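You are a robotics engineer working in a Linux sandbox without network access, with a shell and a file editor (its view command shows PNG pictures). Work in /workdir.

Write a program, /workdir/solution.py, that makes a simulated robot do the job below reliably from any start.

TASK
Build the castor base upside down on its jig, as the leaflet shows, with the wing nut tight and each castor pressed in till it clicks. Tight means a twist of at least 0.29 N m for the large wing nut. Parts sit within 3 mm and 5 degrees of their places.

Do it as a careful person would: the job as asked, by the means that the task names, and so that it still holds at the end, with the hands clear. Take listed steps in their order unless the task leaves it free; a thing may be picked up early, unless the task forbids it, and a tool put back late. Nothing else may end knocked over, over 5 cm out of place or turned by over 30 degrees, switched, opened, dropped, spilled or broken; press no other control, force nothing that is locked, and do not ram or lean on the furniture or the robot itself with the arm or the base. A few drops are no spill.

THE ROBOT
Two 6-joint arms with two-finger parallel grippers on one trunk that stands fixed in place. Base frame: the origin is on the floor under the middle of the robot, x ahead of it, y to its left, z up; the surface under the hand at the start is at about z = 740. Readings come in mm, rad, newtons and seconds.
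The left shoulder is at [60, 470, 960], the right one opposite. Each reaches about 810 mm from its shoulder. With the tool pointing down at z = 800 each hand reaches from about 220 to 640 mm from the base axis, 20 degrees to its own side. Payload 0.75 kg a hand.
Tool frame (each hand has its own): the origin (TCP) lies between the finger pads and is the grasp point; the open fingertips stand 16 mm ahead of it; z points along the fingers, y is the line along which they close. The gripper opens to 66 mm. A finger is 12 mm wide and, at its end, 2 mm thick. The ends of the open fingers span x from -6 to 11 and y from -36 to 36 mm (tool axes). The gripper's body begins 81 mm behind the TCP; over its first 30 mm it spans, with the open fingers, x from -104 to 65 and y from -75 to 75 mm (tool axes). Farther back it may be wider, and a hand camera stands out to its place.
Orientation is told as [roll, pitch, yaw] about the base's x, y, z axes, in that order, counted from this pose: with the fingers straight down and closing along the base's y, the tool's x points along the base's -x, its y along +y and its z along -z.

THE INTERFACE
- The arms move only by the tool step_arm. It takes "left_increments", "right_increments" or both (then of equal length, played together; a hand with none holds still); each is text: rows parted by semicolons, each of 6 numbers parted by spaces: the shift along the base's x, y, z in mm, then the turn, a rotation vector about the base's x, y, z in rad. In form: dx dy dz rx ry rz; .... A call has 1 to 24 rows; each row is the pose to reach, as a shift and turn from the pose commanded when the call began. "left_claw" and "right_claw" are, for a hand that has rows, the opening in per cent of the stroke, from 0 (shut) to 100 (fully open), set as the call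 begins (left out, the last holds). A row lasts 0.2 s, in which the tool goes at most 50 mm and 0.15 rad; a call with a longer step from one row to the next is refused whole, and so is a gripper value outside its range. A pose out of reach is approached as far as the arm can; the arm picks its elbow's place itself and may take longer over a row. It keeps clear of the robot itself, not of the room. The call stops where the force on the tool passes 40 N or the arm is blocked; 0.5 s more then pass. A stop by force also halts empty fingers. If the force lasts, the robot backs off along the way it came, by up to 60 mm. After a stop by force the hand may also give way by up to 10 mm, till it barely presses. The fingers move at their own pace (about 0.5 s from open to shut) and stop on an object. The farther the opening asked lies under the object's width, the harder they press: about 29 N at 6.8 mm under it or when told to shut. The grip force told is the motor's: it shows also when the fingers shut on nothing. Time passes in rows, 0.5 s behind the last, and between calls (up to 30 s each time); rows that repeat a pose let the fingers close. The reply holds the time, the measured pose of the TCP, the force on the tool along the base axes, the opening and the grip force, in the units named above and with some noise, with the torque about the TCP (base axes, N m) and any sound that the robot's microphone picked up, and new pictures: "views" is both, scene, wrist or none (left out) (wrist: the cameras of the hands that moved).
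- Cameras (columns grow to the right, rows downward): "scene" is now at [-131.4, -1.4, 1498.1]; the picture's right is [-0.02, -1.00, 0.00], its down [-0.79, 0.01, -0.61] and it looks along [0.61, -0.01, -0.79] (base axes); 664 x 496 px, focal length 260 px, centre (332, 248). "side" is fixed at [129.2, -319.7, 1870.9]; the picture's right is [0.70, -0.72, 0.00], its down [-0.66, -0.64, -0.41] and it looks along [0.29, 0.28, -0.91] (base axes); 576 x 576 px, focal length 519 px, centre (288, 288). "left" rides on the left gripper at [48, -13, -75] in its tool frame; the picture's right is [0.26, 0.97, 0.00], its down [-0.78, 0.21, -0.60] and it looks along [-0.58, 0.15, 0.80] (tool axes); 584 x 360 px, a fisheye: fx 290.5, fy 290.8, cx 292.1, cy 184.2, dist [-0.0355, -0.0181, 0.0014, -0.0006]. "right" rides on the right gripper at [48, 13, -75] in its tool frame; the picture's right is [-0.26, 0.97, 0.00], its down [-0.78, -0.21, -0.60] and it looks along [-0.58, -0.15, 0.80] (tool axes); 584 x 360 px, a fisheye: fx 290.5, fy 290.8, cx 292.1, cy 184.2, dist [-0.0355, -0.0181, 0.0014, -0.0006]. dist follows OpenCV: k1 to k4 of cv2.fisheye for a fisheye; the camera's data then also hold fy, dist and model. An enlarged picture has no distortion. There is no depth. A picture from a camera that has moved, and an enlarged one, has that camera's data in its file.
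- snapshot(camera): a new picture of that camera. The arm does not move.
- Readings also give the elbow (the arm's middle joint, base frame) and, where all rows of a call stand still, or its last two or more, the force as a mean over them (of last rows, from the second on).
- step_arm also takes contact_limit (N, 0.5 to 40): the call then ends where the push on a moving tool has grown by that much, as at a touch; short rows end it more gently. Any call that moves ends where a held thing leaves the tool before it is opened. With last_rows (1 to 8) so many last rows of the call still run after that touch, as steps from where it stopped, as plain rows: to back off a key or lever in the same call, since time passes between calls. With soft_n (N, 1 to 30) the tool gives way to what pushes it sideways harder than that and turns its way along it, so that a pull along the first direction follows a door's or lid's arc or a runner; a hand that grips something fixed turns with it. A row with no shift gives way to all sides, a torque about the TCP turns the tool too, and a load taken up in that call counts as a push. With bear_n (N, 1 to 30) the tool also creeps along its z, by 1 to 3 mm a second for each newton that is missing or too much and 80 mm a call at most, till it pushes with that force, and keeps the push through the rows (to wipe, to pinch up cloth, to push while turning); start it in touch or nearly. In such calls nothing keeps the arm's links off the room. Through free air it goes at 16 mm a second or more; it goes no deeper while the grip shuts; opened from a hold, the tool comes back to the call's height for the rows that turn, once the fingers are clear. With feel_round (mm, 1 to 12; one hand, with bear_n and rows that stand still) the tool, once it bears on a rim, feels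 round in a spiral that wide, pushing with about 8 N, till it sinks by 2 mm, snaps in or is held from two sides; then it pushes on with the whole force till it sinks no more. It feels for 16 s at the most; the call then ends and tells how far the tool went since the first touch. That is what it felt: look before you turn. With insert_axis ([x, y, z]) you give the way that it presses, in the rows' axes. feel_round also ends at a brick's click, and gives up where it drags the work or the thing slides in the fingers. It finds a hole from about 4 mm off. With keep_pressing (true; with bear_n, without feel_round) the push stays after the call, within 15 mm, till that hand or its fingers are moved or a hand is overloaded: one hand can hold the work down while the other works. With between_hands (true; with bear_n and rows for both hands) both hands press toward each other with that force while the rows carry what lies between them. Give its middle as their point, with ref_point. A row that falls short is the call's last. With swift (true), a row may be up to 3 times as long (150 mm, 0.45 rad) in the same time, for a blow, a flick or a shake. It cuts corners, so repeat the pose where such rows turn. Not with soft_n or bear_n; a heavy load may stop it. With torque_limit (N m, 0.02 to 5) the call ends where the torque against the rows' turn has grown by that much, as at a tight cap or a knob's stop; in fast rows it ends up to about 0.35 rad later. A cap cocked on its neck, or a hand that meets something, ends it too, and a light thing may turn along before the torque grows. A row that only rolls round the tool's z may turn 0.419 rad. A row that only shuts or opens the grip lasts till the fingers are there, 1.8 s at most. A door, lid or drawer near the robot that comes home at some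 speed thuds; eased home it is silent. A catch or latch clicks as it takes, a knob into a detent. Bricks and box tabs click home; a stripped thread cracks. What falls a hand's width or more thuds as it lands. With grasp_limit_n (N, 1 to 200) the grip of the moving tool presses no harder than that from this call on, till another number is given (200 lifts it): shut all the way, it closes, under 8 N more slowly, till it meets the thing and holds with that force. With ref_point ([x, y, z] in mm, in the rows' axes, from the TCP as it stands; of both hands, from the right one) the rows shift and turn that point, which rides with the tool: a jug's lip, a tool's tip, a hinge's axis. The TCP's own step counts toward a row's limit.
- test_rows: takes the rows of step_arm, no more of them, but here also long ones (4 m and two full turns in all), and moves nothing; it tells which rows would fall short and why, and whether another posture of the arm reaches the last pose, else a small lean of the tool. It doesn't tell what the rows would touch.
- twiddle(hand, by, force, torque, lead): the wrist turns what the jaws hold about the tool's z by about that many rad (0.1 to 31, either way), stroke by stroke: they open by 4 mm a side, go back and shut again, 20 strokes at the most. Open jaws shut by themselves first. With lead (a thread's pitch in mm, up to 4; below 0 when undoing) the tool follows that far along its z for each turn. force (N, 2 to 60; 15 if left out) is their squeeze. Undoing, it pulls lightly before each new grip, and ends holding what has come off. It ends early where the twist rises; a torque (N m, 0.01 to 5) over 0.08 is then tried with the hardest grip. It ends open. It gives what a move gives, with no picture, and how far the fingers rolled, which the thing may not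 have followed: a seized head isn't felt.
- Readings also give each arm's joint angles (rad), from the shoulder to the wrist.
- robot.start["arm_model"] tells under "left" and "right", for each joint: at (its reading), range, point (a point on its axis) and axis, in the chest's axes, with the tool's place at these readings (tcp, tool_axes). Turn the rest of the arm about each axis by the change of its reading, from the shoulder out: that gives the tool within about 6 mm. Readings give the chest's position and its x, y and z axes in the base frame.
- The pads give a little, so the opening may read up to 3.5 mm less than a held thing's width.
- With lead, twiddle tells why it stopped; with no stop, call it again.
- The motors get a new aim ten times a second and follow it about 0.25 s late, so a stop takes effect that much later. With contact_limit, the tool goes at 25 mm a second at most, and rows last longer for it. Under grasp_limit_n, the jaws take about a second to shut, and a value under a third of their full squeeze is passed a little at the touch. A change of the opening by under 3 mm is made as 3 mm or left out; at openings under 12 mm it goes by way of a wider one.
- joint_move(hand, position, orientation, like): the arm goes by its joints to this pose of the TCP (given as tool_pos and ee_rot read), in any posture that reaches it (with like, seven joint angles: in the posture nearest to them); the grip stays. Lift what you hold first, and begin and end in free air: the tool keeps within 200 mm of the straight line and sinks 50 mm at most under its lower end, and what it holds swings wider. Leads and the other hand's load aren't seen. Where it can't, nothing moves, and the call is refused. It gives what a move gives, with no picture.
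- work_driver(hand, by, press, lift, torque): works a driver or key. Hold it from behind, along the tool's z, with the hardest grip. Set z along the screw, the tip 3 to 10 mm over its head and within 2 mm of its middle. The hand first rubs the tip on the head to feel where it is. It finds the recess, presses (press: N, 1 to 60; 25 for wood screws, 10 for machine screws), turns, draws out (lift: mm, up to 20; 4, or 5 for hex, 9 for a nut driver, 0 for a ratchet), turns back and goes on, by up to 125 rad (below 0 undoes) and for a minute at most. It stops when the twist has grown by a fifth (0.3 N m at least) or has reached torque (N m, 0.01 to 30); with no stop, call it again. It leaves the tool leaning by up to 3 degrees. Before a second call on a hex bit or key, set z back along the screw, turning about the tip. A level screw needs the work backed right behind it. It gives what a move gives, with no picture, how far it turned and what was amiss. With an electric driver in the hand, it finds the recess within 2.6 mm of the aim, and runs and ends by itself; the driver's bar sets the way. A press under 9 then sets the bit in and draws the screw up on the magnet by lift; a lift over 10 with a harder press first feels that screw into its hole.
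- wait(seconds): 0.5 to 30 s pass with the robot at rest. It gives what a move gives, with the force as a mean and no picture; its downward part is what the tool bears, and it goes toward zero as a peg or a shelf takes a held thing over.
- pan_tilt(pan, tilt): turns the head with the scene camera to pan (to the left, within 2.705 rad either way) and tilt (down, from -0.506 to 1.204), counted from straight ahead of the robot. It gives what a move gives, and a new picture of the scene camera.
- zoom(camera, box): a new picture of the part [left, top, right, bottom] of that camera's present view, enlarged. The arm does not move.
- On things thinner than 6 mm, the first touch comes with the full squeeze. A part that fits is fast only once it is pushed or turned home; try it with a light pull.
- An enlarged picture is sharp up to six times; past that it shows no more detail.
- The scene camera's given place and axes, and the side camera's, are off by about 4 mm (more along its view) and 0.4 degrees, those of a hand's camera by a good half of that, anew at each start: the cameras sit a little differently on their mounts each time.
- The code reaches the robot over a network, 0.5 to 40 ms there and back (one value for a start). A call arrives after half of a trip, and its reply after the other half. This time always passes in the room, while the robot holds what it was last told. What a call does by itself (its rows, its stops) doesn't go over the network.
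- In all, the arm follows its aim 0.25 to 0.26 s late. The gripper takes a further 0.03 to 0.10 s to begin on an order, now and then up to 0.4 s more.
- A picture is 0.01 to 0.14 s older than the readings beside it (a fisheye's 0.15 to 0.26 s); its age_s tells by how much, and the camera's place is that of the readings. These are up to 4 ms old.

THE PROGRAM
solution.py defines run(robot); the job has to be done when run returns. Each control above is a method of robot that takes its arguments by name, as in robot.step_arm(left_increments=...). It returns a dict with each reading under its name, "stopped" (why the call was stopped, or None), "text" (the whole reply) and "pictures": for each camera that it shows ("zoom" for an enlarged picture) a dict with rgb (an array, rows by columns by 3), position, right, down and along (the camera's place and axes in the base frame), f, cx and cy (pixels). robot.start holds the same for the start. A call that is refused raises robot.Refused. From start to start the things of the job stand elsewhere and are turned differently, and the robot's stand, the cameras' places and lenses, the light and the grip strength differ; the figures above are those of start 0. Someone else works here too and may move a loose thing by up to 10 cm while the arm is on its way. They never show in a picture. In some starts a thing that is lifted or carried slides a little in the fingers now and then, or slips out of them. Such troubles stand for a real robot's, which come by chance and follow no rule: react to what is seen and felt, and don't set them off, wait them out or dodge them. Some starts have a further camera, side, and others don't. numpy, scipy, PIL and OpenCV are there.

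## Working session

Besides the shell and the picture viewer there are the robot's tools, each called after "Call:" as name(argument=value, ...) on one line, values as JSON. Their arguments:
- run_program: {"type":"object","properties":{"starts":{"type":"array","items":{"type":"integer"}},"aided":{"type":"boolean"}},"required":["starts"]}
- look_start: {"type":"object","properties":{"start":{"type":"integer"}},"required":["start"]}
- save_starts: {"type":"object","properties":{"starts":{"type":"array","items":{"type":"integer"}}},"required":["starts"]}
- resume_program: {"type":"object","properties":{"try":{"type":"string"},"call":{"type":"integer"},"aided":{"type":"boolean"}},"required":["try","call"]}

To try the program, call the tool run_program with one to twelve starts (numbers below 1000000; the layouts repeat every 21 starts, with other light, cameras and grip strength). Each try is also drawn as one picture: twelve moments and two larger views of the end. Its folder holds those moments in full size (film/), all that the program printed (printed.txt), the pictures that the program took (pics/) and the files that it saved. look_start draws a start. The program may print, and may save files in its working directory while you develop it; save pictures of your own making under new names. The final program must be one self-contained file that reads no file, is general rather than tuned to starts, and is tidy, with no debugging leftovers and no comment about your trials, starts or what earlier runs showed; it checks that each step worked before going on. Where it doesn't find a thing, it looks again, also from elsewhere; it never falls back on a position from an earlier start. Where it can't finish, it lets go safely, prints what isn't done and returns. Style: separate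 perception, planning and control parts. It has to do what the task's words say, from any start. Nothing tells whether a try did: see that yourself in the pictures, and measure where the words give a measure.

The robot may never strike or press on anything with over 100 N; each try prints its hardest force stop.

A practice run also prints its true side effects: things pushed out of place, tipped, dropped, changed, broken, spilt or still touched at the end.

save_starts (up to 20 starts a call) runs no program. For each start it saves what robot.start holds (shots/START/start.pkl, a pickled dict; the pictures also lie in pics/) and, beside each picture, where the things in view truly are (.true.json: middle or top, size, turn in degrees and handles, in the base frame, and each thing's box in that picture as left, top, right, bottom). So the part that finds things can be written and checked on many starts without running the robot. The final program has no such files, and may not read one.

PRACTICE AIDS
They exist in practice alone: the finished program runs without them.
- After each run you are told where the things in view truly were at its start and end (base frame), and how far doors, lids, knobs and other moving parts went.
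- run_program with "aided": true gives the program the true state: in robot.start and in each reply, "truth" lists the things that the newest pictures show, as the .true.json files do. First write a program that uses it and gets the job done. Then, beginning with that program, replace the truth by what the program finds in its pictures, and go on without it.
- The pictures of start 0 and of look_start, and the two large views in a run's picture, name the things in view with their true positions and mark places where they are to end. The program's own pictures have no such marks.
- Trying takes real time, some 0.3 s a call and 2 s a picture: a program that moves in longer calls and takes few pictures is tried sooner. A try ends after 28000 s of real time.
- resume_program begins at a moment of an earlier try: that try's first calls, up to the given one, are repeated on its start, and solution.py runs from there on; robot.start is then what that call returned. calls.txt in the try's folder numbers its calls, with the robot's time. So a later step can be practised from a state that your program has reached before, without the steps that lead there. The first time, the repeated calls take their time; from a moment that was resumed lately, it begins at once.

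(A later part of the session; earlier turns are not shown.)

```bash
cd /workdir; cat src/30_kin.py src/40_arm.py dev/h1.py dev/dbg.py dev/mk.sh
```

```text
# ======================================================================================
# Planning
# ======================================================================================

class Chain:
    """The kinematics of one arm: waist, shoulder, elbow, forearm roll, wrist pitch and roll.

    Joint angles are always the ones that the motors read; offsets and base say how the arm truly
    stands. The wrist is kept bent to one side, since the arm gets stuck where it is straight.
    """

    UPPER, FORE, HAND = np.array([59.55, 0.0, 300.0]), 300.0, 199.75
    JOINTS = [0, 1, 3, 4, 5, 6]             # the readings have a seventh, unused, joint
    AXES = np.array([EZ, EY, EY, EZ, EY, EZ])

    def __init__(self, model, chest):
        self.shoulder = np.array(chest, float).round() + model["point"][1]
        self.signs = np.where(self.AXES[:, 2] > 0, model["axis"][0][2], 1.0)
        self.low, self.high = np.array(model["range"])[self.JOINTS].T + [[0.06], [-0.06]]
        self.low[2], self.low[4] = 0.2, 0.25
        self.offsets, self.base = np.zeros(6), np.eye(4)

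    def links(self, q):
        """The rotation after each joint and the place of each joint; the TCP comes last."""
        turns, rotation = [], np.eye(3)
        for axis, angle in zip(self.AXES, q * self.signs):
            rotation = rotation @ rot(axis * angle)
            turns.append(rotation)
        elbow = self.shoulder + turns[1] @ self.UPPER
        wrist = elbow + turns[2][:, 2] * self.FORE
        tcp = wrist + rotation[:, 2] * self.HAND
        return np.array(turns), np.array([self.shoulder] * 2 + [elbow] + [wrist] * 3 + [tcp])

    def reading(self, q):
        """The pose that the robot reads at these joint angles."""
        turns, places = self.links(q)
        return frame(turns[5], places[6])

    def forward(self, q):
        """The true pose at these joint angles."""
        return self.base @ self.reading(q + self.offsets)

    def jacobian(self, q):
        turns, places = self.links(q)
        axes = np.einsum("jab,jb->ja", turns, self.AXES) * self.signs[:, None]
        return np.c_[np.cross(axes, places[6] - places[:6]), axes].T

    def angles(self, reading):
        """The joint angles, elbow up, at which the robot reads a pose, or None."""
        wrist = reading[:3, 3] - reading[:3, 2] * self.HAND - self.shoulder
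        upper = norm(self.UPPER)
        cosine = (wrist @ wrist - upper ** 2 - self.FORE ** 2) / (2 * upper * self.FORE)
        if abs(cosine) > 1:
            return None
        bend, crank = math.acos(cosine), math.atan2(self.UPPER[0], self.UPPER[2])
        lift = math.atan2(self.FORE * math.sin(bend), upper + self.FORE * cosine)
        waist = heading(wrist)
        shoulder = math.atan2(math.hypot(*wrist[:2]), wrist[2]) - lift - crank
        rest = (rot(EZ * waist) @ rot(EY * (shoulder + bend + crank))).T @ reading[:3, :3]
        return self.signs * [waist, shoulder, bend + crank, math.atan2(rest[1, 2], rest[0, 2]),
                             math.acos(max(-1.0, min(1.0, rest[2, 2]))),
                             math.atan2(rest[2, 1], -rest[2, 0])]

    def solve(self, pose, spare=0.0):
        """The joint angles that truly reach a pose with some angle to spare, or None."""
        q = self.angles(inverse(self.base) @ pose)
        if q is None:
            return None
        q = q - self.offsets
        return q if (q > self.low + spare).all() and (q < self.high - spare).all() else None


# ======================================================================================
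# Control
# ======================================================================================

class Trouble(Exception):
    """A step that did not go as planned."""


class Arm:
    """One arm: where it truly is, and how its soft joints are brought where they should be."""

    PLAY = np.array([0.12, 0.8, 0.45, 0.2, 0.3, 0.25]) * DEG     # a joint trails its aim by this
    GIVE = np.array([0, 2, 1, 3, 2, 0]) * 1e-3 * DEG            # sag for each mm of lever
    STROKE = 66.0

    def __init__(self, rig, side):
        self.rig, self.side = rig, side
        start = rig.robot.start
        self.chain = Chain(start["arm_model"][side], start["chest position"])
        self.read(start)
        self.mount = inverse(self.chain.reading(self.q)) @ View(start["pictures"][side]).told
        self.bias = np.zeros(6)                     # where the joints rest, beyond their sag
        self.aim = self.q - self.sag(self.q)        # the joint angles that were last commanded
        self.synced = False                         # whether those are known, not just guessed
        self.stopped = None

    def read(self, reply):
        side = self.side
        axes = Rotation.from_euler("xyz", reply[side + "_ee_rot"]).as_matrix() @ DOWN
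        coarse = np.array(reply[side + "_joint angles"])[Chain.JOINTS]
        fine = self.chain.angles(frame(axes, reply[side + "_tool_pos"]))
        self.q = fine if fine is not None and abs(fine - coarse).max() < 0.02 else coarse
        self.opening = reply[side + "_grip_width"]
        self.squeeze = reply[side + "_finger_force"]
        self.force = np.array(reply[side + "_ft_force"])
        self.torque = np.array(reply[side + "_torque"])

    @property
    def pose(self):
        return self.chain.forward(self.q)

    def sag(self, q):
        return self.bias - self.chain.jacobian(q)[2] * self.GIVE

    def send(self, aims, opening=None, **options):
        """Commands a row for each set of joint angles; tells whether all of them ran."""
        if opening is not None:
            options[self.side + "_claw"] = float(np.clip(100 * opening / self.STROKE, 0, 100))
        for first in range(0, len(aims), 24):
            chunk, origin = aims[first:first + 24], self.chain.reading(self.aim)
            rows = [difference(self.chain.reading(aim), origin) for aim in chunk]
            options[self.side + "_increments"] = "; ".join(
                " ".join(f"{value:.4f}" for value in row) for row in rows)
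            reply = self.rig.call("step_arm", **options)
            self.stopped = reply["stopped"] or ("out of reach" in reply["text"] and "out of reach")
            if self.stopped:
                self.lose_aim()
                return False
            self.aim = chunk[-1]
        return True

    def lose_aim(self):
        """Takes up from the readings, after the robot has changed the commanded pose itself."""
        self.aim, self.synced = self.q - self.sag(self.q), False

    def sync(self, q=None):
        """Commands a pose outright, in free air, so that the steps from it are known again."""
        q = self.q if q is None else q
        aim = q - self.sag(q)
        pose = self.chain.reading(aim)
        angles = Rotation.from_matrix(pose[:3, :3] @ DOWN).as_euler("xyz")
        reply = self.rig.call("joint_move", hand=self.side, position=pose[:3, 3].tolist(),
                              orientation=angles.tolist(), like=np.insert(aim, 2, 0).tolist())
        self.aim, self.synced = aim, True
        if reply["stopped"] or abs(self.q - q).max() > 0.1:
            self.lose_aim()

    def follow(self, path, pace=45.0, rest=2, free=True, **options):
        """Takes the joints along a list of angles, leading each by what its friction holds back.

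        pace is the longest step of a row; free says that the hand ends in free air, where the
        way the joints trail tells what was truly commanded.
        """
        aims, last = [self.aim], self.q
        held, way = self.q.copy(), np.zeros(6)
        lead = np.clip(self.aim - self.q + self.sag(self.q), -self.PLAY, self.PLAY)
        for goal in path:
            way = np.where(abs(goal - held) > 0.04 * DEG, np.sign(goal - held), 0)
            held, lead = np.where(way, goal, held), np.where(way, way * self.PLAY, lead * 0.5)
            aims += self.rows_between(aims[-1], goal - self.sag(goal) + lead, last, goal, pace)
            last = goal
        done = self.send(aims[1:] + aims[-1:] * rest, **options)
        if done and free:
            trailing = self.aim - self.q + self.sag(self.q)
            expected = np.where(way, way * self.PLAY, np.clip(trailing, -self.PLAY, self.PLAY))
            self.bias = self.bias + (expected - trailing) * 0.55
        return done

    def rows_between(self, old, new, start, goal, pace):
        """Aims from old to new, so many that the move from start to goal keeps to the pace."""
        count = max(1, math.ceil(norm(difference(*map(self.chain.reading, (goal, start)))[:3])
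                                 / pace - 0.1))
        while True:
            aims = [old + (new - old) * k / count for k in range(count + 1)]
            poses = [self.chain.reading(aim) for aim in aims]
            steps = np.array([difference(a, b) for a, b in zip(poses[1:], poses)])
            excess = max(np.linalg.norm(steps[:, :3], axis=1).max() / 48,
                         np.linalg.norm(steps[:, 3:], axis=1).max() / 0.145,
                         abs(new - old).max() / count / 0.25)
            if excess <= 1:
                return aims[1:]
            count = max(count + 1, int(count * excess))

    def line(self, goal, pace=30.0, **options):
        """Takes the tool straight to a pose."""
        start = self.pose
        step = difference(goal, start)
        count = max(1, math.ceil(max(norm(step[:3]) / min(pace, 36), norm(step[3:]) / 0.11)))
        return self.trace([blend(start, goal, (k + 1) / count) for k in range(count)], **options)

    def trace(self, poses, **options):
        path = [self.chain.solve(pose, -0.04) for pose in poses]
        if any(q is None for q in path) or abs(np.diff([self.q] + path, axis=0)).max() > 1.5:
            raise Trouble("a move is out of reach")
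        return self.follow(path, **options)

    def settle(self, goal, across=0.6, along=1.5, lean=0.6 * DEG, tries=5, point=(0, 0, 0)):
        """Nudges the joints till a point of the tool is at its place in the goal."""
        for count in range(tries + 1):
            miss = apply(goal, point) - apply(self.pose, point)
            if (norm(miss[:2]) < across and abs(miss[2]) < along
                    and norm(difference(goal, self.pose)[3:]) < lean):
                return True
            if count < tries:
                self.follow([self.q + self.nudge(goal, point, across, along, lean)], rest=0)
        return False

    def nudge(self, goal, point, across, along, lean):
        """The joints' step toward a goal, leaving alone those that need not move."""
        pose, jacobian = self.pose, self.chain.jacobian(self.q)
        jacobian[:3] += np.cross(jacobian[3:].T, pose[:3, :3] @ point).T
        miss = np.r_[apply(goal, point) - apply(pose, point), difference(goal, pose)[3:]]
        scale = 1 / np.array([across, across, along, lean, lean, lean])
        jacobian, miss = jacobian * scale[:, None], miss * scale
        jitter = np.linalg.norm(jacobian * self.PLAY * 0.3, axis=0) ** 2
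        best, least = np.zeros(6), math.inf
        for moving in map(np.array, itertools.product((False, True), repeat=6)):
            if moving.any():
                step = np.zeros(6)
                step[moving] = np.linalg.lstsq(jacobian[:, moving], miss, rcond=None)[0]
                cost = norm(jacobian @ step - miss) ** 2 + jitter[moving].sum() * 0.3
                if cost < least and abs(step).max() < 0.3:
                    best, least = step, cost
        return best

    def grip(self, opening, rows=1, **options):
        return self.send([self.aim] * rows, opening, **options)

    def fingers(self):
        """The fingers as bodies in the tool's frame."""
        return [Body(shift(0, side * self.opening / 2, 0), shape=FINGERS[side]) for side in (1, -1)]

    def picture(self, points=None):
        """An enlarged picture from the hand's camera that takes in some points, or the fingers."""
        camera, box = self.pose @ self.mount, np.array([[92.0, 0.0], [492.0, 360.0]])
        if points is not None:
            lens, local = self.rig.robot.start["pictures"][self.side], apply(inverse(camera), points)
            pixels = unit(local[:, :2]) * np.arccos(unit(local)[:, 2:]) * lens["f"] * 0.985
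            pixels += [lens["cx"], lens["cy"]]
            middle = (pixels.min(0) + pixels.max(0)) / 2
            size = np.array(np.shape(lens["rgb"])[1::-1])
            half = np.minimum(np.maximum(np.ptp(pixels, axis=0) / 2, 55), [200, size[1] / 2])
            middle = np.clip(middle, half, size - half)
            box = np.array([middle - half, middle + half])
        reply = self.rig.call("zoom", camera=self.side, box=box.ravel().round(1).tolist())
        view = View(reply["pictures"]["zoom"], Body(camera))
        view.covers = [(b.shape, inverse(self.mount) @ b.pose, True) for b in self.fingers()]
        return view


class Rig:
    """The robot: both arms and the head."""

    def __init__(self, robot):
        self.robot, self.arms, self.text = robot, [], ""
        self.left, self.right = self.arms = [Arm(self, "left"), Arm(self, "right")]

    def call(self, control, **arguments):
        try:
            reply = getattr(self.robot, control)(**arguments)
        except self.robot.Refused as refusal:
            raise Trouble(f"{control} was refused: {refusal}") from refusal
        if "left_tool_pos" in reply:
            self.text = reply["text"]
            for arm in self.arms:
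                arm.read(reply)
        return reply
def aimR(az,tilt,roll=0): return rot(EZ*az)@rot(-EY*tilt)@DOWN@rot(EZ*roll)
def go(arm,T,**k):
    q=arm.chain.solve(T)
    if q is None: raise Trouble('go: out of reach')
    ok=arm.follow([q],**k)
    if not ok: note('STOP go',arm.stopped)
    return ok
def park(arm): go(arm,frame(aimR(.3*np.sign(arm.chain.shoulder[1]),0),[330,550*np.sign(arm.chain.shoulder[1]),1080]),rest=0)
def campose(arm,point,az,elev,dist,roll=0):
    R=aimR(az,math.pi/2-elev-22*DEG,roll); d=np.array([-math.sin(22*DEG),0,math.cos(22*DEG)])
    return frame(R,np.array(point,float)-R@(arm.mount[:3,3]+d*dist))
def calibrate(rig,hubxy):
    hub=Body(shift(*hubxy,740),None,HUB); cal=Calibration(rig.arms,hub)
    for arm in rig.arms: park(arm)
    for arm in rig.arms:
        az=heading(hub.pose[:3,3]-arm.chain.shoulder); first=True
        for daz,el,d,roll in((0,55,240,0),(.7,45,230,0),(-.7,45,230,0),(0,58,240,1.2),(0,58,240,-1.2)):
            T=campose(arm,hub.pose[:3,3]+50*EZ,az+daz,el*DEG,d,roll)
            if arm.chain.solve(T) is None: note('skip',daz,el,roll); continue
            go(arm,T); v=arm.picture(); m=find_mount(v,arm.mount,arm.fingers())
            if m: cal.add(arm,m,False)
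            g=v.camera.pose.copy(); ok=find_camera(v,hub,.2 if first else .05)
            if ok: cal.add(arm,v.camera,True); first=False
            r=cal.solve(); note('cal',arm.side,bool(m),ok,hub.support,difference(v.camera.pose,g)*U,r[-2:])
        park(arm)
    note('hub',untwist(hub.pose)*U)
    return hub
def corners(body,pad=12):
    p=np.vstack([s.points for s in body.shape.solids]); return apply(body.pose,list(itertools.product(*zip(p.min(0)-pad,p.max(0)+pad))))
def observe(view,shape,pose,spread,covers=(),reach=0,widths=(5,3,2,1.3,1,1)):
    b=Body(pose,spread,shape); old=view.covers; view.covers=old+[(s,p,False) for s,p in covers]
    if reach:
        c=view.camera.pose; d=apply(inverse(c),pose[:3,3])[2]; off,_=best_offset(view,[b],reach*view.f/d); b.pose=shift(c[:3,:2]@off*d/view.f)@b.pose
    fit([(view,[b])],widths); view.covers=old; return b
def headzoom(rig,scene,P,f):
    u,v=View(scene).project(np.array(P,float)); H,W=scene['rgb'].shape[:2]; k=min(6,f/scene['f'])
    return View(rig.call('zoom',camera='scene',box=[u-W/2/k,v-H/2/k,u+W/2/k,v+H/2/k])['pictures']['zoom'])
def state(rig,**more):
    return dict(arms=[dict(off=a.chain.offsets,base=a.chain.base,mount=a.mount,aim=a.aim,bias=a.bias) for a in rig.arms],start=rig.robot.start,**more)
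def save_state(rig,name,**more):
    s=state(rig,**more); s['start']={k:v for k,v in s['start'].items() if k!='truth'}; s['start']['pictures']={c:{**p,'rgb':np.broadcast_to(np.uint8(0),np.shape(p['rgb']))} for c,p in s['start']['pictures'].items()}
    pickle.dump(s,open('st_%s_%d.pkl'%(name,Proxy.me.n),'wb')); note('state',name)
def load_state(robot,f):
    s=pickle.load(open(f,'rb')); now=robot.start; robot.start=s['start']; rig=Rig(robot)
    for a,d in zip(rig.arms,s['arms']): a.chain.offsets,a.chain.base,a.mount,a.aim,a.bias=d['off'],d['base'],d['mount'],d['aim'],d.get('bias',np.zeros(6)); a.read(now)
    return rig,s
PAD=np.array([3.8,0,12.])
def at_pad(R,p): return frame(R,np.array(p,float)-R@PAD)
def back(T,d): return T@shift(0,0,-d)
def pick(arm,shape,pose,R,pt,opening,name,spin=1e-3,covers=(),lift=70,held_spread=[1,.7,1,.05,.08,.05]):
    """R: tool axes in the world, pt: pad point in the thing's frame"""
    T=at_pad(R,apply(pose,pt)); go(arm,raised(back(T,70),60),opening=opening); arm.line(back(T,65)); v=arm.picture(corners(Body(pose,None,shape)))
    b=observe(v,shape,pose,level_spread(pose,4,1.,.005,spin),reach=8,covers=covers); snap(name,v,[b]); note(name,b.support,b.seen,difference(b.pose,pose)*U)
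    R=rot(EZ*difference(b.pose,pose)[5])@R; pose=b.pose; T=at_pad(R,apply(pose,pt))
    arm.line(raised(back(T,10),15)); arm.line(T,pace=10); note('miss',difference(T,arm.pose)*U); arm.settle(T,1,1.2,1.5*DEG,tries=2); note('miss',difference(T,arm.pose)*U,arm.force)
    arm.grip(0,4); note('grip',arm.opening,arm.squeeze,difference(T,arm.pose)*U); held=inverse(arm.pose)@pose; held=shift(0,-apply(held,pt)[1],0)@held
    p=arm.pose; arm.trace([raised(p,z) for z in(5,10,20,40,lift)]); note('lift',arm.opening,arm.force)
    return look_held(arm,shape,held,name+'_held',held_spread)
def look_held(arm,shape,held,name,spread):
    v=arm.picture(corners(Body(arm.pose@held,None,shape))); b=observe(v,shape,arm.pose@held,spread,reach=2); snap(name,v,[b]); note(name,b.support,b.seen,untwist(inverse(held)@inverse(arm.pose)@b.pose)*U,np.sqrt(np.diag(b.covariance))*U)
    return inverse(arm.pose)@b.pose
def level_goal(arm,held,R,p):
    """tool pose near orientation R with the held thing upright at p"""
    own=R@held[:3,:3]; return frame(swing(own[:,2],EZ)@own,p)@inverse(held)
import pickle,time,base64,zlib,traceback,os
np.set_printoptions(precision=2,suppress=True,linewidth=170)
U=np.array([1,1,1,57.3,57.3,57.3])
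LOG=[]; NOTES=[]
class Proxy:
    def __init__(s,robot): s._r=robot; s.start=robot.start; s.Refused=robot.Refused; s.n=0; s.t=robot.start.get('t',0); Proxy.me=s
    def __getattr__(s,name):
        if name.startswith('_'): raise AttributeError(name)
        def call(**k):
            try: r=getattr(s._r,name)(**k)
            except s.Refused as e: LOG.append(dict(name=name,args=k,refused=str(e))); raise
            s.n+=1; s.t=r.get('t',s.t)
            keep={a:b for a,b in r.items() if a not in('pictures','arm_model')}
            keep['pictures']={c:{**p,'rgb':cv2.imencode('.png',np.ascontiguousarray(p['rgb']))[1].tobytes() if 0 else None} for c,p in r.get('pictures',{}).items()}
            LOG.append(dict(name=name,args=k,reply=keep,n=s.n)); return r
        return call
def note(*a):
    line='[%d %.0fs] '%(Proxy.me.n,Proxy.me.t)+' '.join(('%.2f'%x if isinstance(x,float) else str(x)) for x in a); NOTES.append(line)
    with open('notes.txt','a') as f: f.write(line+'\n')
def snap(name,view,bodies):
    im=view.rgb.copy()
    for b in bodies:
        pl,tg,_=visible_edges(view,b,bodies)
        if not len(pl): continue
        px,n,_=edge_pixels(view,b,pl,tg); o,t=match_edges(view,px,n,1.)
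        for p,tt in zip(px,t): cv2.circle(im,(int(round(p[0])),int(round(p[1]))),1,(0,255,0) if tt>.4 else (255,0,0),-1)
    cv2.imwrite('s%03d_%s.jpg'%(Proxy.me.n,name),im[...,::-1],[1,88])
def dump(): pickle.dump(LOG,open('log.pkl','wb'))
def run(robot):
    try: main(Proxy(robot))
    except Exception: print(traceback.format_exc()[-900:])
    finally: dump()
#!/bin/bash
# experiment build: all finished src pieces + dbg + experiment
cd /workdir; cat $(ls src/*.py | grep -v '^src/9') dev/dbg.py "$@" > solution.py; python3 -m py_compile solution.py && echo built
```

```bash
cd /workdir/dev; for f in e_9.py e_12.py e_11.py e_13.py mosaic.py d1.py truth.py lib.py t.py; do echo "## $f"; cat $f; done
```

```text
## e_9.py
def snd(rig): return [l for l in rig.text.split('\n') if not l.startswith(('left_','right_','t:','chest','head'))]
def main(robot):
    rig,s=load_state(robot,'/workdir/runs/015_start0/st_bush_39.pkl'); L,R=rig.arms; H=s['hub']; leg=s['leg']; sock=leg@shift(SOCKET,0,SOCKET_TOP+FLANGE); R.sync()
    scene=rig.call('pan_tilt',pan=0,tilt=.85)['pictures']['scene']; TIP=np.array([3.8,0,16.2])
    C=pickle.load(open('/workdir/dev/castor0.pkl','rb')); z=C[:3,2]; A=aimR(heading(-z),35*DEG,math.pi); R.line(raised(R.pose,80))
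    up=np.sign(C[2,1]); held=pick(R,CASTOR,C,A,AXLE+[0,0,-2],64,'castor',spin=.1,lift=140,held_spread=[1,1,1,.05,.08,.05])
    best=None
    for a in np.arange(24)*15*DEG:
        G=frame(rot(EZ*a),sock[:3,3])@inverse(held); q=R.chain.solve(G,.15); q2=R.chain.solve(raised(G,70),.1)
        if q is not None and q2 is not None:
            c=G[:3,2]@leg[:3,0]
            if best is None or c<best[0]: best=(c,a,q)
    note(best)
    goal=lambda z:frame(rot(EZ*best[1]),sock[:3,3]+[0,0,z])@inverse(held)
    def look(name):
        nonlocal held,leg,sock
        v=R.picture(np.vstack([corners(Body(R.pose@held,None,CASTOR),3),corners(Body(sock,None,WASHER),15)]))
        c=observe(v,CASTOR,R.pose@held,[1,1,1,.03,.05,.03],covers=[(LEG,leg),(BUSH,raised(sock,-25))]); note(name,c.support,untwist(inverse(held)@inverse(R.pose)@c.pose)*U); held=inverse(R.pose)@c.pose
        l=observe(v,LEG,leg,level_spread(leg,2,1,.004,.02),covers=[(BUSH,raised(sock,-25)),(CASTOR,c.pose)]); note(' leg',l.support,difference(l.pose,leg)*U,np.sqrt(np.diag(l.covariance))*U); leg=l.pose; sock=leg@shift(SOCKET,0,SOCKET_TOP+FLANGE)
        b=observe(v,BUSH,raised(sock,-25),level_spread(sock,1,1,.004,.001),covers=[(LEG,leg),(CASTOR,c.pose)],widths=(2,1.3,1,1)); snap(name,v,[c,l,b]); note(' bush',b.support,untwist(inverse(sock)@b.pose)*U,'tip',apply(inverse(sock)@c.pose,[0,0,-STEM]))
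    go(R,goal(130)); R.line(goal(40)); look('c_h2'); pt=apply(held,[0,0,-STEM])
    R.line(goal(STEM+6),pace=10); R.settle(goal(STEM+4),.6,2,.7*DEG,point=pt); note('at',untwist(inverse(sock)@R.pose@held)*U,R.force); look('hover'); R.settle(goal(STEM+3),.5,2,.7*DEG,point=pt)
    save_state(rig,'hover',hub=H,leg=leg,held=held,a=best[1])
    for z in(STEM-4,STEM-11,2,-5,-12):
        R.line(goal(z),pace=4,free=False); note('down',z,R.stopped,untwist(inverse(sock)@R.pose@held)*U,R.force,snd(rig)); look('d%d'%z)
    R.line(R.pose,free=False); C=R.pose@held; R.grip(62,2); R.line(back(R.pose,50)); R.line(raised(R.pose,70)); headzoom(rig,scene,sock[:3,3],1560)
    save_state(rig,'stands',hub=H,leg=leg,castor=C)
## e_12.py
def main(robot):
    rig,s=load_state(robot,'/workdir/runs/020_start0/st_fork_53.pkl'); L,R=rig.arms; H=s['hub']
    az=heading(H[:3,3]-R.chain.shoulder); c=H[:3,3]; t=21*DEG
    N=s['nut']; P=R.pose
    def tip(roll,z): A=aimR(az,t,roll); return frame(A,c+[0,0,z+5]-aimR(az,t)@[0,0,16.2-5/math.cos(t)])
    def look(name):
        nonlocal N,H
        v=R.picture(corners(Body(raised(H,62),None,DISC),20))
        d=observe(v,DISC,raised(H,62),level_spread(H,2,1,.004,.001),covers=[(NUT,N)],widths=(8,5,3,2,1.3,1,1)); o=shift(d.pose[:3,3]-raised(H,62)[:3,3])
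        h=observe(v,HUB,o@H,level_spread(H,.5,.5,.004,.3),covers=[(DISC,d.pose),(NUT,N)],widths=(12,8,5,3,2,1.3,1,1)); H=inverse(o)@h.pose; H[:3,3]=c
        best=max((observe(v,NUT,o@N@turn(EZ,a),level_spread(N,.5,2,.01,.2),widths=(8,5,3,2,1.3,1,1)) for a in np.arange(8)*math.pi/8),key=lambda b:b.support); N=inverse(o)@best.pose; snap(name,v,[h,d,best])
        note(name,best.support,d.support,o[:3,3],'nut on disc',(inverse(d.pose)@best.pose)[:3,3],'lean',N[:2,2]*57,'yaw',heading(N[:,0])/DEG%180,'hub',heading(H[:,0])/DEG,h.support)
    def roll(to,opening=None,**k):
        d=to-R.aim[5]; n=max(1,math.ceil(abs(d)/.4)); aims=[R.aim]*(3 if opening else 0)+[R.aim+np.r_[0,0,0,0,0,d*(i+1)/n] for i in range(n)]; return R.send(aims,opening,**k)
    def start():
        rs=np.arange(-2.9,.3,.02); return rs[np.argmin([abs(aimR(az,t,r)[:,1]@N[:3,0]) for r in rs])]
    def say(n): note(n,R.stopped,R.opening,R.squeeze,'lag',(R.aim[5]-R.q[5])/DEG,R.pose[:3,3]-P[:3,3],R.force,R.torque@R.pose[:3,2],R.torque[2],L.pose[:3,3]-P2[:3,3],[l for l in rig.text.split('\n') if 'heard' in l])
    leg=H@turn(EZ,140.5*DEG)@shift(LEG_SEAT,0,22); L.sync(); a=heading(leg[:3,0]); T=at_pad(aimR(a+math.pi,16*DEG,0),apply(leg,[70,0,22])); go(L,raised(T,80),opening=60); L.line(T); L.grip(0,3); note('hold',L.opening,L.force); P2=L.pose; R.line(tip(0,87),pace=8); R.settle(tip(0,87),1,1.5,1*DEG,point=[0,0,12]); P=R.pose; Q0=R.q
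    for k in range(3):
        roll(start()); R.grip(26,3); big=False
        while R.aim[5]<2.8:
            lag=(R.aim[5]-R.q[5])/DEG
            if lag>15: big=True; break
            roll(R.aim[5]+(.25 if lag<2 else .12)); say('%.2f %.2f'%(R.aim[5],R.q[5]))
            if R.stopped: note("resync"); R.sync(np.r_[Q0[:5],R.q[5]+.1])
        roll(R.q[5]-.15); roll(0,66); look('t%d'%k)
        if big: break
    L.grip(60,2); L.line(raised(L.pose,60)); R.line(raised(R.pose,50))
## e_11.py
def main(robot):
    rig,s=load_state(robot,'/workdir/runs/011_start0/st_nuton_43.pkl'); L,R=rig.arms; H=s['hub']; R.lose_aim(); R.line(raised(R.pose,30)); R.sync()
    az=heading(H[:3,3]-R.chain.shoulder); c=H[:3,3]; t=21*DEG
    N=H@shift(0,0,87.5)@turn(EZ,-101*DEG)
    def tip(roll,z): A=aimR(az,t,roll); return frame(A,c+[0,0,z+5]-aimR(az,t)@[0,0,16.2-5/math.cos(t)])
    def look(name):
        nonlocal N,H
        v=R.picture(corners(Body(raised(H,62),None,DISC),20))
        d=observe(v,DISC,raised(H,62),level_spread(H,2,1,.004,.001),covers=[(NUT,N)],widths=(8,5,3,2,1.3,1,1)); o=shift(d.pose[:3,3]-raised(H,62)[:3,3])
        h=observe(v,HUB,o@H,level_spread(H,.5,.5,.004,.3),covers=[(DISC,d.pose),(NUT,N)],widths=(12,8,5,3,2,1.3,1,1)); H=inverse(o)@h.pose; H[:3,3]=c
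        best=max((observe(v,NUT,o@N@turn(EZ,a),level_spread(N,.5,2,.01,.2),widths=(8,5,3,2,1.3,1,1)) for a in np.arange(8)*math.pi/8),key=lambda b:b.support); N=inverse(o)@best.pose; snap(name,v,[h,d,best])
        note(name,best.support,d.support,o[:3,3],'nut on disc',(inverse(d.pose)@best.pose)[:3,3],'lean',N[:2,2]*57,'yaw',heading(N[:,0])/DEG%180,'hub',heading(H[:,0])/DEG,h.support)
    def roll(to,opening=None,**k):
        d=to-R.aim[5]; n=max(1,math.ceil(abs(d)/.4)); aims=[R.aim]*(3 if opening else 0)+[R.aim+np.r_[0,0,0,0,0,d*(i+1)/n] for i in range(n)]; return R.send(aims,opening,**k)
    R.line(tip(0,115),opening=66); look('first'); z=N[2,3]-740; R.line(tip(0,z+8),pace=8); R.settle(tip(0,z+8),1,1.5,1*DEG,point=[0,0,12]); note(R.q,difference(tip(0,z+8),R.pose)*U); P=R.pose
    def start():
        rs=np.arange(-2.9,.3,.02); return rs[np.argmin([abs(aimR(az,t,r)[:,1]@N[:3,0]) for r in rs])]
    def say(n): note(n,R.stopped,R.opening,R.squeeze,'lag',(R.aim[5]-R.q[5])/DEG,R.pose[:3,3]-P[:3,3],R.force,R.torque@R.pose[:3,2],R.torque[2],[l for l in rig.text.split('\n') if 'heard' in l])
    for k in range(12):
        roll(start()); roll(2.95,26); say('roll')
        if R.stopped: return
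        roll(R.aim[5]-.2); roll(0,66); look('n%d'%k)
        if k==4: R.line(tip(0,91),pace=8); R.settle(tip(0,91),1,1.5,1*DEG,point=[0,0,12]); P=R.pose
        if N[2,3]-740<81.2: break
    save_state(rig,'fork',hub=H,nut=N)
    leg=H@turn(EZ,144*DEG)@shift(LEG_SEAT,0,22); L.sync(); a=heading(leg[:3,0]); T=at_pad(aimR(a+math.pi,0),apply(leg,[45,0,18])); go(L,raised(T,80),opening=60); L.line(T); L.grip(0,3); note('hold',L.opening,L.force); PL=L.pose
    for k in range(2):
        roll(start()); R.grip(24,3); big=False
        while R.aim[5]<2.8:
            lag=(R.aim[5]-R.q[5])/DEG
            if lag>15: big=True; break
            roll(R.aim[5]+(.2 if lag<1.5 else .1)); say('%.2f %.2f'%(R.aim[5],R.q[5])); note('   left',L.pose[:3,3]-PL[:3,3])
            if R.stopped: return
        roll(R.q[5]-.15); roll(0,66); look('t%d'%k)
        if big: break
    L.grip(60,2); L.line(raised(L.pose,60)); R.line(raised(R.pose,50))
## e_13.py
def main(robot):
    rig=Rig(robot)
    for a in rig.arms: park(a)
    scene=rig.call('pan_tilt',pan=0,tilt=.85)['pictures']['scene']; v=View(scene); k=min(6,1500/v.f)
    px=v.project(np.array(list(itertools.product((220,830),(-720,560),(740,800)))))
    lo,hi=np.maximum(px.min(0),0),np.minimum(px.max(0),v.size); tile=v.size/k; n=np.ceil((hi-lo)/tile).astype(int)
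    for x in np.linspace(lo[0],hi[0]-tile[0],n[0]):
        for y in np.linspace(lo[1],hi[1]-tile[1],n[1]): rig.call('zoom',camera='scene',box=[x,y,x+tile[0],y+tile[1]])
## mosaic.py
from lib import *
def stitch(pictures,f=1500.):
    boxes=np.array([[-p['cx']/p['f'],-p['cy']/p['f'],(p['rgb'].shape[1]-p['cx'])/p['f'],(p['rgb'].shape[0]-p['cy'])/p['f']] for p in pictures])*f
    lo,hi=boxes[:,:2].min(0),boxes[:,2:].max(0); size=(hi-lo).astype(int); rgb=np.zeros((size[1],size[0],3),np.uint8)
    for p,b in zip(pictures,boxes):
        s=f/p['f']; M=np.c_[np.eye(2)*s,b[:2]-lo+(s-1)/2]
        cv2.warpAffine(p['rgb'],M,tuple(size),rgb,cv2.INTER_LINEAR,cv2.BORDER_TRANSPARENT)
    return dict(pictures[0],rgb=rgb,f=f,cx=-lo[0],cy=-lo[1])
def mosaic(n):
    if n<10: return stitch([load(f'/workdir/runs/003_start{n}/pics/{k:03d}_zoom') for k in(8,10,11,13,12,14,9)])
    return stitch([load(f) for f in sorted(glob.glob(f'/workdir/runs/025_start{n}/pics/*_zoom.png'))])
if __name__=='__main__':
    for n in range(20):
        m=mosaic(n); cv2.imwrite(f'/workdir/viz/m{n}.png',m['rgb'][...,::-1]); print(n,m['rgb'].shape,end=' ')
## d1.py
from mosaic import *
from truth import truth
np.set_printoptions(precision=1,suppress=True,linewidth=170)
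def region_of(v,xs,ys,z):
    m=np.zeros(v.size[::-1],np.uint8); cv2.fillConvexPoly(m,cv2.convexHull(v.project(np.array([(x,y,z) for x in xs for y in ys])).astype(np.int32)),1); return m>0
for n in map(int,sys.argv[1:]):
    t0=time.time(); v=View(mosaic(n)); E=EdgeMap(v,4); t1=time.time()
    c=E.search(HUB,resting(HUB,[EZ],6,5),region_of(v,(380,680),(-260,160),785))
    hub=Body(c[0][1],level_spread(c[0][1],8,.3,.002,.2),HUB); fit([(v,[hub])],(8,5,3,2,1.3,1,1)); t2=time.time()
    v.camera=Body(v.camera.pose,[4,4,6,.007,.007,.007]); hub.spread=None; fit([(v,[hub])],(3,2,1.3,1,1))
    w=np.array([x for x in truth(n) if 'washer' in x['name']][0]['centre'])+[170,265,0]
    print(n,'hub',[round(s,2) for s,_ in c[:3]],hub.pose[:2,3]-w[:2],round(heading(hub.pose[:,0])/DEG,1),round(hub.support,2),'%.1f %.1f'%(t1-t0,t2-t1),end=' ')
    R=region_of(v,hub.pose[0,3]+np.array([-260,200]),hub.pose[1,3]+np.array([-560,-220]),752)
    for name,S,rests in(('rack',RACK,resting(RACK,[EZ],60,2)),('pegs',PEG_BOARD,resting(PEG_BOARD,[EZ],60,2)),('stand',STAND,resting(STAND,[EZ],8,4))):
        t=time.time(); c=E.search(S,rests,R); b=Body(c[0][1],level_spread(c[0][1],5,.3,.002,.1),S); fit([(v,[b])],(5,3,2,1.3,1,1)); E.erase(b,False)
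        print(name,[round(float(s),2) for s,_ in c[:2]],b.pose[:2,3]-hub.pose[:2,3],round(b.support,2),'%.1f'%(time.time()-t),end=' ')
    print()
## truth.py
import json,glob,numpy as np
def truth(n):
    t=json.load(open(glob.glob(f'/workdir/shots/{n}/**/*scene*.true.json',recursive=True)[0]))['things']
    return t
if __name__=='__main__':
  print(truth(0)[0]); print(truth(0)[-1])
## lib.py
import glob,sys
sys.path.insert(0,'/workdir/dev')
for _f in sorted(glob.glob('/workdir/src/*.py')): exec(compile(open(_f).read(),_f,'exec'))
from tools import load,pics,tile,rect
import pickle,json,time,os
def draw(view,bodies,scale=1,crop=None,gamma=1,pad=15):
    im=cv2.resize((255*(view.rgb/255.)**gamma).astype(np.uint8),None,fx=scale,fy=scale,interpolation=cv2.INTER_CUBIC); allp=[]
    for b in bodies:
        pl,tg,_=visible_edges(view,b,bodies)
        if not len(pl): continue
        px,n,_=edge_pixels(view,b,pl,tg); o,t=match_edges(view,px,n,1.)
        if crop is None or crop is True or b is crop: allp.append(px)
        for p,tt in zip(px,t):
            q=(p+.5)*scale-.5
            cv2.circle(im,(int(round(q[0])),int(round(q[1]))),1,(0,255,0) if tt>.4 else (255,0,0),-1)
    if crop is not None and allp:
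        a=np.vstack(allp); lo=np.maximum((a.min(0)-pad)*scale,0).astype(int); hi=((a.max(0)+pad)*scale).astype(int)
        im=im[lo[1]:hi[1],lo[0]:hi[0]]
    return im
def shapefit(build,P,sight,free,iters=6,widths=(3,2,1.3,1,1,1),prior=3.):
    """build(P)->dict name->Shape; sight: [(view,[bodies with .kind])]; fits params `free` with all poses"""
    for it in range(iters):
        S=build(P)
        for v,g in sight:
            for b in g: b.shape=S[b.kind]
        dS=[build({**P,k:P[k]+1e-3}) for k in free]
        bodies=[b for b in dict.fromkeys(b for v,g in sight for b in(v.camera,*g)) if b.spread is not None]
        sl={b:slice(6*i,6*i+6) for i,b in enumerate(bodies)}; n=6*len(bodies); N=np.zeros((n+len(free),)*2); g_=np.zeros(len(N))
        N[n:,n:]=np.eye(len(free))/prior**2; w=widths[min(it,len(widths)-1)]; res=[]
        for b in bodies:
            W=np.linalg.inv(b.spread); N[sl[b],sl[b]]=W; g_[sl[b]]=W@untwist(inverse(b.pose)@b.guess)
        for v,g in sight:
            for b in g:
                pl,tg,num=visible_edges(v,b,g)
                if not len(pl): continue
                px,nm,loc=edge_pixels(v,b,pl,tg); o,t=match_edges(v,px,nm,w)
                s=np.c_[nm,-(nm*loc[:,:2]).sum(1)/loc[:,2]]*v.f/loc[:,2:]
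                J=np.zeros((len(pl),len(N))); own=s@(v.camera.pose[:3,:3].T@b.pose[:3,:3])
                if v.camera in sl: J[:,sl[v.camera]]=np.c_[-s,np.cross(s,loc)]
                if b in sl: J[:,sl[b]]=np.c_[own,np.cross(pl,own)]
                eye=apply(inverse(b.pose),v.camera.pose[:3,3])
                for k,d in enumerate(dS):
                    p2,_,n2=d[b.kind].facing(eye); m=dict(zip(n2,p2))
                    dp=np.array([m.get(i,p)-p for i,p in zip(num,pl)])/1e-3; dp[np.abs(dp).max(1)>500]=0
                    J[:,n+k]=(dp*own).sum(1)
                Wt=J.T*(t/w**2); N+=Wt@J; g_+=Wt@o; res.append(np.c_[o,t])
        C=np.linalg.inv(N); st=C@g_
        for b in bodies: b.pose=b.pose@twist(st[sl[b]])
        for k,name in enumerate(free): P[name]+=st[n+k]
    r=np.vstack(res); print('rms',np.sqrt((r[:,0]**2*r[:,1]).sum()/r[:,1].sum()).round(3),'trust',r[:,1].mean().round(2))
    print({k:(round(float(P[k]),2),round(float(np.sqrt(C[n+i,n+i])),2)) for i,k in enumerate(free)})
    S=build(P)
    for v,g in sight:
        for b in g: b.shape=S[b.kind]
    return S
def kb(kind,S,pose,spread=None):
    b=Body(pose,spread,S[kind]); b.kind=kind; return b
## t.py
#!/usr/bin/env python3
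# tile pictures: t.py cols size files...
import sys; sys.path.insert(0,'/workdir/dev')
from tools import *
n,s=int(sys.argv[1]),int(sys.argv[2]); ims=[]
for f in sys.argv[3:]:
    i=np.array(Image.open(f).convert('RGB')); i=cv2.resize(i,None,fx=s/max(i.shape),fy=s/max(i.shape),interpolation=cv2.INTER_AREA)
    cv2.putText(i,os.path.basename(f)[:-4][:22],(3,13),0,.45,(255,255,0),1); ims.append(i)
tile(ims,n,'a.png')
```

```bash
cd /workdir/dev; for f in e_1.py e_4.py e_6.py e_7.py sim.py; do echo "## $f"; cat $f; done; ls ../viz | head -50
```

```text
## e_1.py
def main(robot):
    rig=Rig(robot); hub=calibrate(rig,(500,15)); L,R=rig.arms
    R.grip(66); L.grip(66); save_state(rig,'cal',hub=hub.pose)
    # leg
    leg=frame(rot(EZ*5*DEG),[405-3.6,237+3.3,740]); G=frame(np.c_[EX,-EY,-EZ],[-45,0,24])
    go(L,raised(leg@G,130),opening=58); L.line(raised(leg@G,60)); v=L.picture(corners(Body(leg,None,LEG)))
    b=observe(v,LEG,leg,level_spread(leg,4,1.5,.005,.05),reach=8); snap('leg',v,[b]); note('leg',b.support,b.seen,difference(b.pose,leg)*U); leg=b.pose
    L.line(raised(leg@G,32)); note('miss',difference(raised(leg@G,32),L.pose)*U); L.settle(raised(leg@G,32),1,2,1*DEG); note('miss',difference(raised(leg@G,32),L.pose)*U)
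    L.line(leg@G,pace=15); note('miss',difference(leg@G,L.pose)*U,L.force)
    L.grip(0,4); note('grip',L.opening,L.squeeze,difference(leg@G,L.pose)*U); held=inverse(L.pose)@leg
    L.line(raised(L.pose,90)); note('lift',L.opening,L.force)
    v=L.picture(); b=observe(v,LEG,L.pose@held,[2,1,2,.02,.08,.02],reach=3); snap('held',v,[b]); note('held',b.support,b.seen,untwist(inverse(held)@inverse(L.pose)@b.pose)*U,np.sqrt(np.diag(b.covariance))*U); held=inverse(L.pose)@b.pose
    seat=turn(EZ,144*DEG)@shift(LEG_SEAT,0,SLOT_FLOOR); H=hub.pose
    go(L,raised(H@seat@inverse(held),85)); L.line(raised(H@seat@inverse(held),50)); save_state(rig,'hover',hub=H,held=held)
    def look(tag):
        nonlocal H,held
        v=L.picture(); b=observe(v,LEG,L.pose@held,[.7,.4,.7,.01,.02,.01],covers=[(HUB,H)],widths=(3,2,1.3,1,1)); h=observe(v,HUB,H,level_spread(H,2,2,.008,.02),covers=[(LEG,b.pose)],reach=3); snap(tag,v,[b,h])
        note(tag,b.support,h.support,'slip',untwist(inverse(held)@inverse(L.pose)@b.pose)*U,'hub',difference(h.pose,H)*U); held=inverse(L.pose)@b.pose; H=h.pose
        note('  head in slot',untwist(shift(82,0,0)@inverse(H@seat)@b.pose@shift(-82,0,0))*U,L.force,L.torque)
    look('hover'); pt=apply(held,[-82,0,0])
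    L.settle(raised(H@seat@inverse(held),45),.4,1.5,.5*DEG,point=pt); look('near')
    for z in(36,28,15,0,-5):
        L.line(raised(H@seat@inverse(held),z),pace=6,free=False); note('down',z,L.stopped,difference(raised(H@seat@inverse(held),z),L.pose)*U); look('z%d'%z)
    L.grip(50,3); L.line(raised(L.pose,60)); v=L.picture(); b=observe(v,LEG,H@seat,[2,2,4,.02,.04,.02],covers=[(HUB,H)]); h=observe(v,HUB,H,level_spread(H,2,2,.008,.02),covers=[(LEG,b.pose)],reach=3); snap('end',v,[b,h])
    note('  head in slot',untwist(shift(82,0,0)@inverse(h.pose@seat)@b.pose@shift(-82,0,0))*U); park(L); save_state(rig,'leg1',hub=h.pose)
    scene=rig.call('pan_tilt',pan=0,tilt=.7)['pictures']['scene']
    for tilt,roll in((0,0),(0,1.57),(1.0,1.57),(0,-.8)):
        go(R,frame(aimR(0.,tilt,roll),[430+100*tilt,-60,1000+50*tilt])); headzoom(rig,scene,R.pose[:3,3]-R.pose[:3,2]*90,1150)
## e_4.py
def main(robot):
    rig,s=load_state(robot,'/workdir/runs/011_start0/st_nuton_43.pkl'); L,R=rig.arms; H=s['hub']; R.lose_aim(); R.aim=R.q-R.sag(R.q)
    az=heading(H[:3,3]-R.chain.shoulder); t=22*DEG; A=aimR(az,t); c=H[:3,3]
    N=H@shift(0,0,87.5)@turn(EZ,-101*DEG); TIP=np.array([3.8,0,16.2])
    def tip(a,z,r=20): return frame(A,c+[r*math.cos(a),r*math.sin(a),z]-A@TIP)
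    def look(name):
        nonlocal N,H
        R.line(raised(back(frame(A,c+[0,0,125]-A@TIP),10),0),opening=66); v=R.picture(corners(Body(raised(H,62),None,DISC),20))
        h=observe(v,HUB,H,level_spread(H,1.5,1,.004,.05),covers=[(DISC,raised(H,62))],widths=(5,3,2,1.3,1,1)); H=h.pose
        d=observe(v,DISC,raised(H,62),level_spread(H,1,1,.004,.001),covers=[(NUT,N)],widths=(3,2,1.3,1,1))
        best=max((observe(v,NUT,N@turn(EZ,a),level_spread(N,1,3,.02,.2),widths=(8,5,3,2,1.3,1,1)) for a in np.arange(8)*math.pi/8),key=lambda b:b.support); N=best.pose; snap(name,v,[h,d,best])
        note(name,best.support,'nut on disc',(inverse(d.pose)@N)[:3,3],'lean',N[:2,2]*57,'yaw',heading(N[:,0])/DEG%180,'hub',heading(H[:,0])/DEG,h.support)
    look('n0'); z=87.5
    for k in range(5):
        a0=heading(N[:,0])+math.pi/2; z=N[2,3]-740
        R.line(tip(a0,z+32),opening=0); R.line(tip(a0,z+13),pace=10); note('in',R.opening,difference(tip(a0,z+13),R.pose)*U,R.force)
        for part in range(2 if k<2 else 1):
            n=8 if k<2 else 24; step=math.pi/8 if k<2 else math.pi/6
            R.trace([tip(a0-step*(i+1),z+13) for i in range(n)],free=False); a0-=step*n; note('stir',R.stopped,difference(tip(a0,z+13),R.pose)*U,R.force)
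        R.line(tip(a0+.3,z+13)); R.line(tip(a0+.3,z+35)); look('n%d'%(k+1)); save_state(rig,'stir',hub=H,nut=N)
## e_6.py
def main(robot):
    rig=Rig(robot); L,R=rig.arms
    def show(tag,T): note(tag,difference(R.chain.reading(R.q),T)*U,((R.chain.angles(T)-R.q)/DEG))
    def rows(ps,T0,**k): return rig.call('step_arm',right_increments='; '.join(' '.join('%.4f'%v for v in difference(p,T0)) for p in ps),**k)
    T=frame(aimR(-.3,0),[330,-550,1080]); e=Rotation.from_matrix(T[:3,:3]@DOWN.T).as_euler('xyz')
    r=rig.call('joint_move',hand='right',position=T[:3,3].tolist(),orientation=e.tolist()); note(r['text'][:60].replace('\n','|'),'...',r['text'][-250:].replace('\n','|'),r['stopped']); show('jm',T)
    rows([T]*3,T); show('hold',T)
    T2=frame(aimR(.6,.3),[530,-130,950]); e=Rotation.from_matrix(T2[:3,:3]@DOWN.T).as_euler('xyz')
    r=rig.call('joint_move',hand='right',position=T2[:3,3].tolist(),orientation=e.tolist()); show('jm2',T2); rows([T2]*3,T2); show('hold',T2); T=T2
    for d in(-2.8,5.6,-5.6,2.8):
        n=math.ceil(abs(d)/.4); ps=[T@turn(EZ,d*(i+1)/n) for i in range(n)]; rows(ps,T); T=ps[-1]; show('roll',T)
    for dz in(20,-20,20,-20):
        ps=[raised(T,dz)]; rows(ps,T); T=ps[-1]; show('z',T)
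    r=rows([raised(T,-30)],T,contact_limit=.5); note(r['stopped']); show('cl',T)
    r=rows([T@turn(EZ,.4),T@turn(EZ,.8)],T,torque_limit=.02); note(r['stopped']); show('tl',T)
    r=rows([T]*3,T,bear_n=1); note(r['stopped'],r['text'][-300:].replace('\n','|')); show('bear',T)
## e_7.py
def main(robot):
    rig,s=load_state(robot,'/workdir/runs/009_start0/st_leg1_56.pkl'); L,R=rig.arms; H=s['hub']; o=np.array([-3.6,3.3,0]); c=H[:3,3]
    for a in rig.arms: a.sync(); note(a.synced)
    scene=rig.call('pan_tilt',pan=0,tilt=.85)['pictures']['scene']; TIP=np.array([3.8,0,16.2])
    def tip(a,z,side=-21): 
        p=apply(shift(c)@turn(EZ,a),[165,side,z]); A=aimR(heading(p-L.chain.shoulder),15*DEG); return frame(A,p-A@TIP)
    a0=heading(H[:,0])+144*DEG; go(L,tip(a0,110,-32),opening=0); L.line(tip(a0,36,-32)); L.trace([tip(a0+a,36) for a in np.linspace(0,72,15)*DEG],free=False); note('pushed',difference(tip(a0+72*DEG,36),L.pose)*U,L.force)
    L.trace([tip(a0+70*DEG,40),tip(a0+69*DEG,70),tip(a0+69*DEG,110)]); park(L); H=H@turn(EZ,72*DEG); leg=H@turn(EZ,144*DEG)@shift(LEG_SEAT,0,22)
    B=shift(np.array([358,-165,740])+o); az=heading(B[:3,3]-R.chain.shoulder)
    held=pick(R,BUSH,B,aimR(az,0),[0,0,23.5],42,'bush')
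    goal=lambda z:level_goal(R,held,aimR(az,0),apply(leg,[SOCKET,0,SOCKET_TOP+z]))
    go(R,goal(50)); R.line(goal(25)); v=R.picture(); b=observe(v,LEG,leg,level_spread(leg,3,1,.004,.03),covers=[(BUSH,R.pose@held)],reach=10); snap('socket',v,[b]); note('leg',b.support,b.seen,difference(b.pose,leg)*U,np.sqrt(np.diag(b.covariance))*U); leg=b.pose
    held=look_held(R,BUSH,held,'bush_h2',[.7,.4,.7,.02,.04,.02]); pt=held[:3,3]; sock=leg@shift(SOCKET,0,SOCKET_TOP)
    R.line(goal(6),pace=10); R.settle(goal(5),.4,1.5,.7*DEG,point=pt); note('at',untwist(inverse(sock)@R.pose@held)*U,R.force)
    for z in(-4,-12,-20):
        R.line(goal(z),pace=4,free=False); note('down',z,R.stopped,untwist(inverse(sock)@R.pose@held)*U,R.force,[l for l in rig.text.split('\n') if 'sound' in l or 'click' in l])
    held=look_held(R,BUSH,held,'bush_h3',[.7,.4,2,.02,.04,.02]); R.grip(42,2); R.line(raised(R.pose,35))
    def seen(name):
        nonlocal leg,sock
        v=R.picture(corners(Body(sock,None,WASHER),30)); l=observe(v,LEG,leg,level_spread(leg,2,1,.004,.02),covers=[(BUSH,raised(sock,-20))]); leg=l.pose; sock=leg@shift(SOCKET,0,SOCKET_TOP)
        b=observe(v,BUSH,raised(sock,-20),level_spread(sock,.3,4,.02,.001),covers=[(LEG,leg)],widths=(12,8,5,3,2,1.3,1,1)); snap(name,v,[l,b]); note(name,b.support,untwist(inverse(sock)@b.pose)*U)
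    seen('b_in'); A=aimR(az,0,math.pi/2*0); T=lambda z:frame(A,apply(sock,[0,0,z])+A[:,1]*8.5-A@TIP)
    R.line(T(20),opening=0); 
    for z in(5,0,-6,-12,-18):
        R.line(T(z),pace=6,free=False); note('press',z,difference(R.pose,T(0))*U,R.force,[l for l in rig.text.split('\n') if 'sound' in l or 'click' in l])
    R.line(T(40),opening=60); seen('b_pressed'); save_state(rig,'bush',hub=H,leg=leg)
    # castor
    z=unit([451-433,-500+519,0]); C=pickle.load(open('/workdir/dev/castor0.pkl','rb')); z=C[:3,2]
    for roll in(0,math.pi):
        A=aimR(heading(-z),0,roll); q=R.chain.solve(at_pad(A,apply(C,AXLE))); note(roll,q)
        if q is not None and abs(q[5])<2.6: break
    up=np.sign(C[2,1]); held=pick(R,CASTOR,C,A,AXLE+[0,up*11,0],62,'castor',spin=.1,lift=140,held_spread=[1,1,1,.05,.08,.05]); save_state(rig,'castor',hub=H,leg=leg,held=held)
    C=R.pose@held; ax=unit(np.cross(-C[:3,2],-EZ)); pv=R.pose[:3,3]
    for k in(.5,1):
        Q=rot(ax*k*math.pi/2)@C[:3,:3]; best=None
        for a in np.arange(24)*15*DEG:
            G=frame(rot(EZ*a)@Q,[420,-330,950])@inverse(held); q=R.chain.solve(G,.1)
            if q is not None and (best is None or abs(q-R.q).max()<abs(best-R.q).max()): best=q
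        R.follow([best]); note('turned',best,R.stopped,R.opening); v=R.picture(); b=observe(v,CASTOR,R.pose@held,[1,1,1,.05,.1,.05]); snap('turned',v,[b]); note(b.support,untwist(inverse(held)@inverse(R.pose)@b.pose)*U); headzoom(rig,scene,R.pose[:3,3],1560)
## sim.py
# offline stand-ins for replaying logged pictures
from lib import *
class FakeRobot:
    class Refused(Exception): pass
    def __init__(s,n): s.start=pickle.load(open(f'/workdir/shots/{n}/start.pkl','rb'))
def logview(rig,l):
    a=getattr(rig,l['h']); a.read(l); v=View(l['pic'],Body(a.pose@a.mount)); v.covers=[(b.shape,inverse(a.mount)@b.pose,True) for b in a.fingers()]; return a,v
def calib_from(rig,L,hubxy,verbose=True):
    hub=Body(shift(*hubxy,740),None,HUB); cal=Calibration(rig.arms,hub); seen=set()
    for l in L:
        a,v=logview(rig,l); t=time.time(); m=find_mount(v,a.mount,a.fingers())
        if m: cal.add(a,m,False)
        g=v.camera.pose.copy(); ok=find_camera(v,hub,.05 if a in seen else .2); 
        if ok: cal.add(a,v.camera,True); seen.add(a)
        t1=time.time(); r=cal.solve()
        if verbose: print(a.side,bool(m),ok,round(hub.support,2),(difference(v.camera.pose,g)*[1,1,1,57,57,57]).round(1),r.round(1)[-2:],'%.2f %.2f'%(t1-t,time.time()-t1))
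    return hub,cal
exec(open('/workdir/dev/h1.py').read())
U=np.array([1,1,1,57.3,57.3,57.3])
def runlog(run): return [l for l in pickle.load(open(f'/workdir/runs/{run}/log.pkl','rb')) if 'reply' in l]
def rig_at(run,st,n):
    """rig with the state file st and the readings as of call n"""
    L=runlog(run); r=FakeRobot(0); r.start=[l['reply'] for l in L if l['n']<=n and 'left_tool_pos' in l['reply']][-1]
    return load_state(r,glob.glob(f'/workdir/runs/{st}' if '/' in st else f'/workdir/runs/{run}/st_{st}*')[0])
def pic_at(run,n):
    k=[l['n'] for l in runlog(run) if l['name']=='zoom']; F=sorted(glob.glob(f'/workdir/runs/{run}/pics/*_zoom.png'),key=lambda f:int(os.path.basename(f).split('_')[0]))[-len(k):]
    return load(F[k.index(n)])
def wire(view,shape,pose,im,col=(0,255,0),scale=1):
    for s in shape.solids:
        p=(view.project(apply(pose,s.points))+.5)*scale-.5; cv2.polylines(im,[cv2.convexHull(p.astype(np.float32)).round().astype(np.int32)],True,col,1)
a.png
b.png
c.png
m0.png
m1.png
m10.png
m11.png
m12.png
m13.png
m14.png
m15.png
m16.png
m17.png
m18.png
m19.png
m2.png
m3.png
m4.png
m5.png
m6.png
m7.png
m8.png
m9.png
side0.png
side12.png
side18.png
side6.png
```

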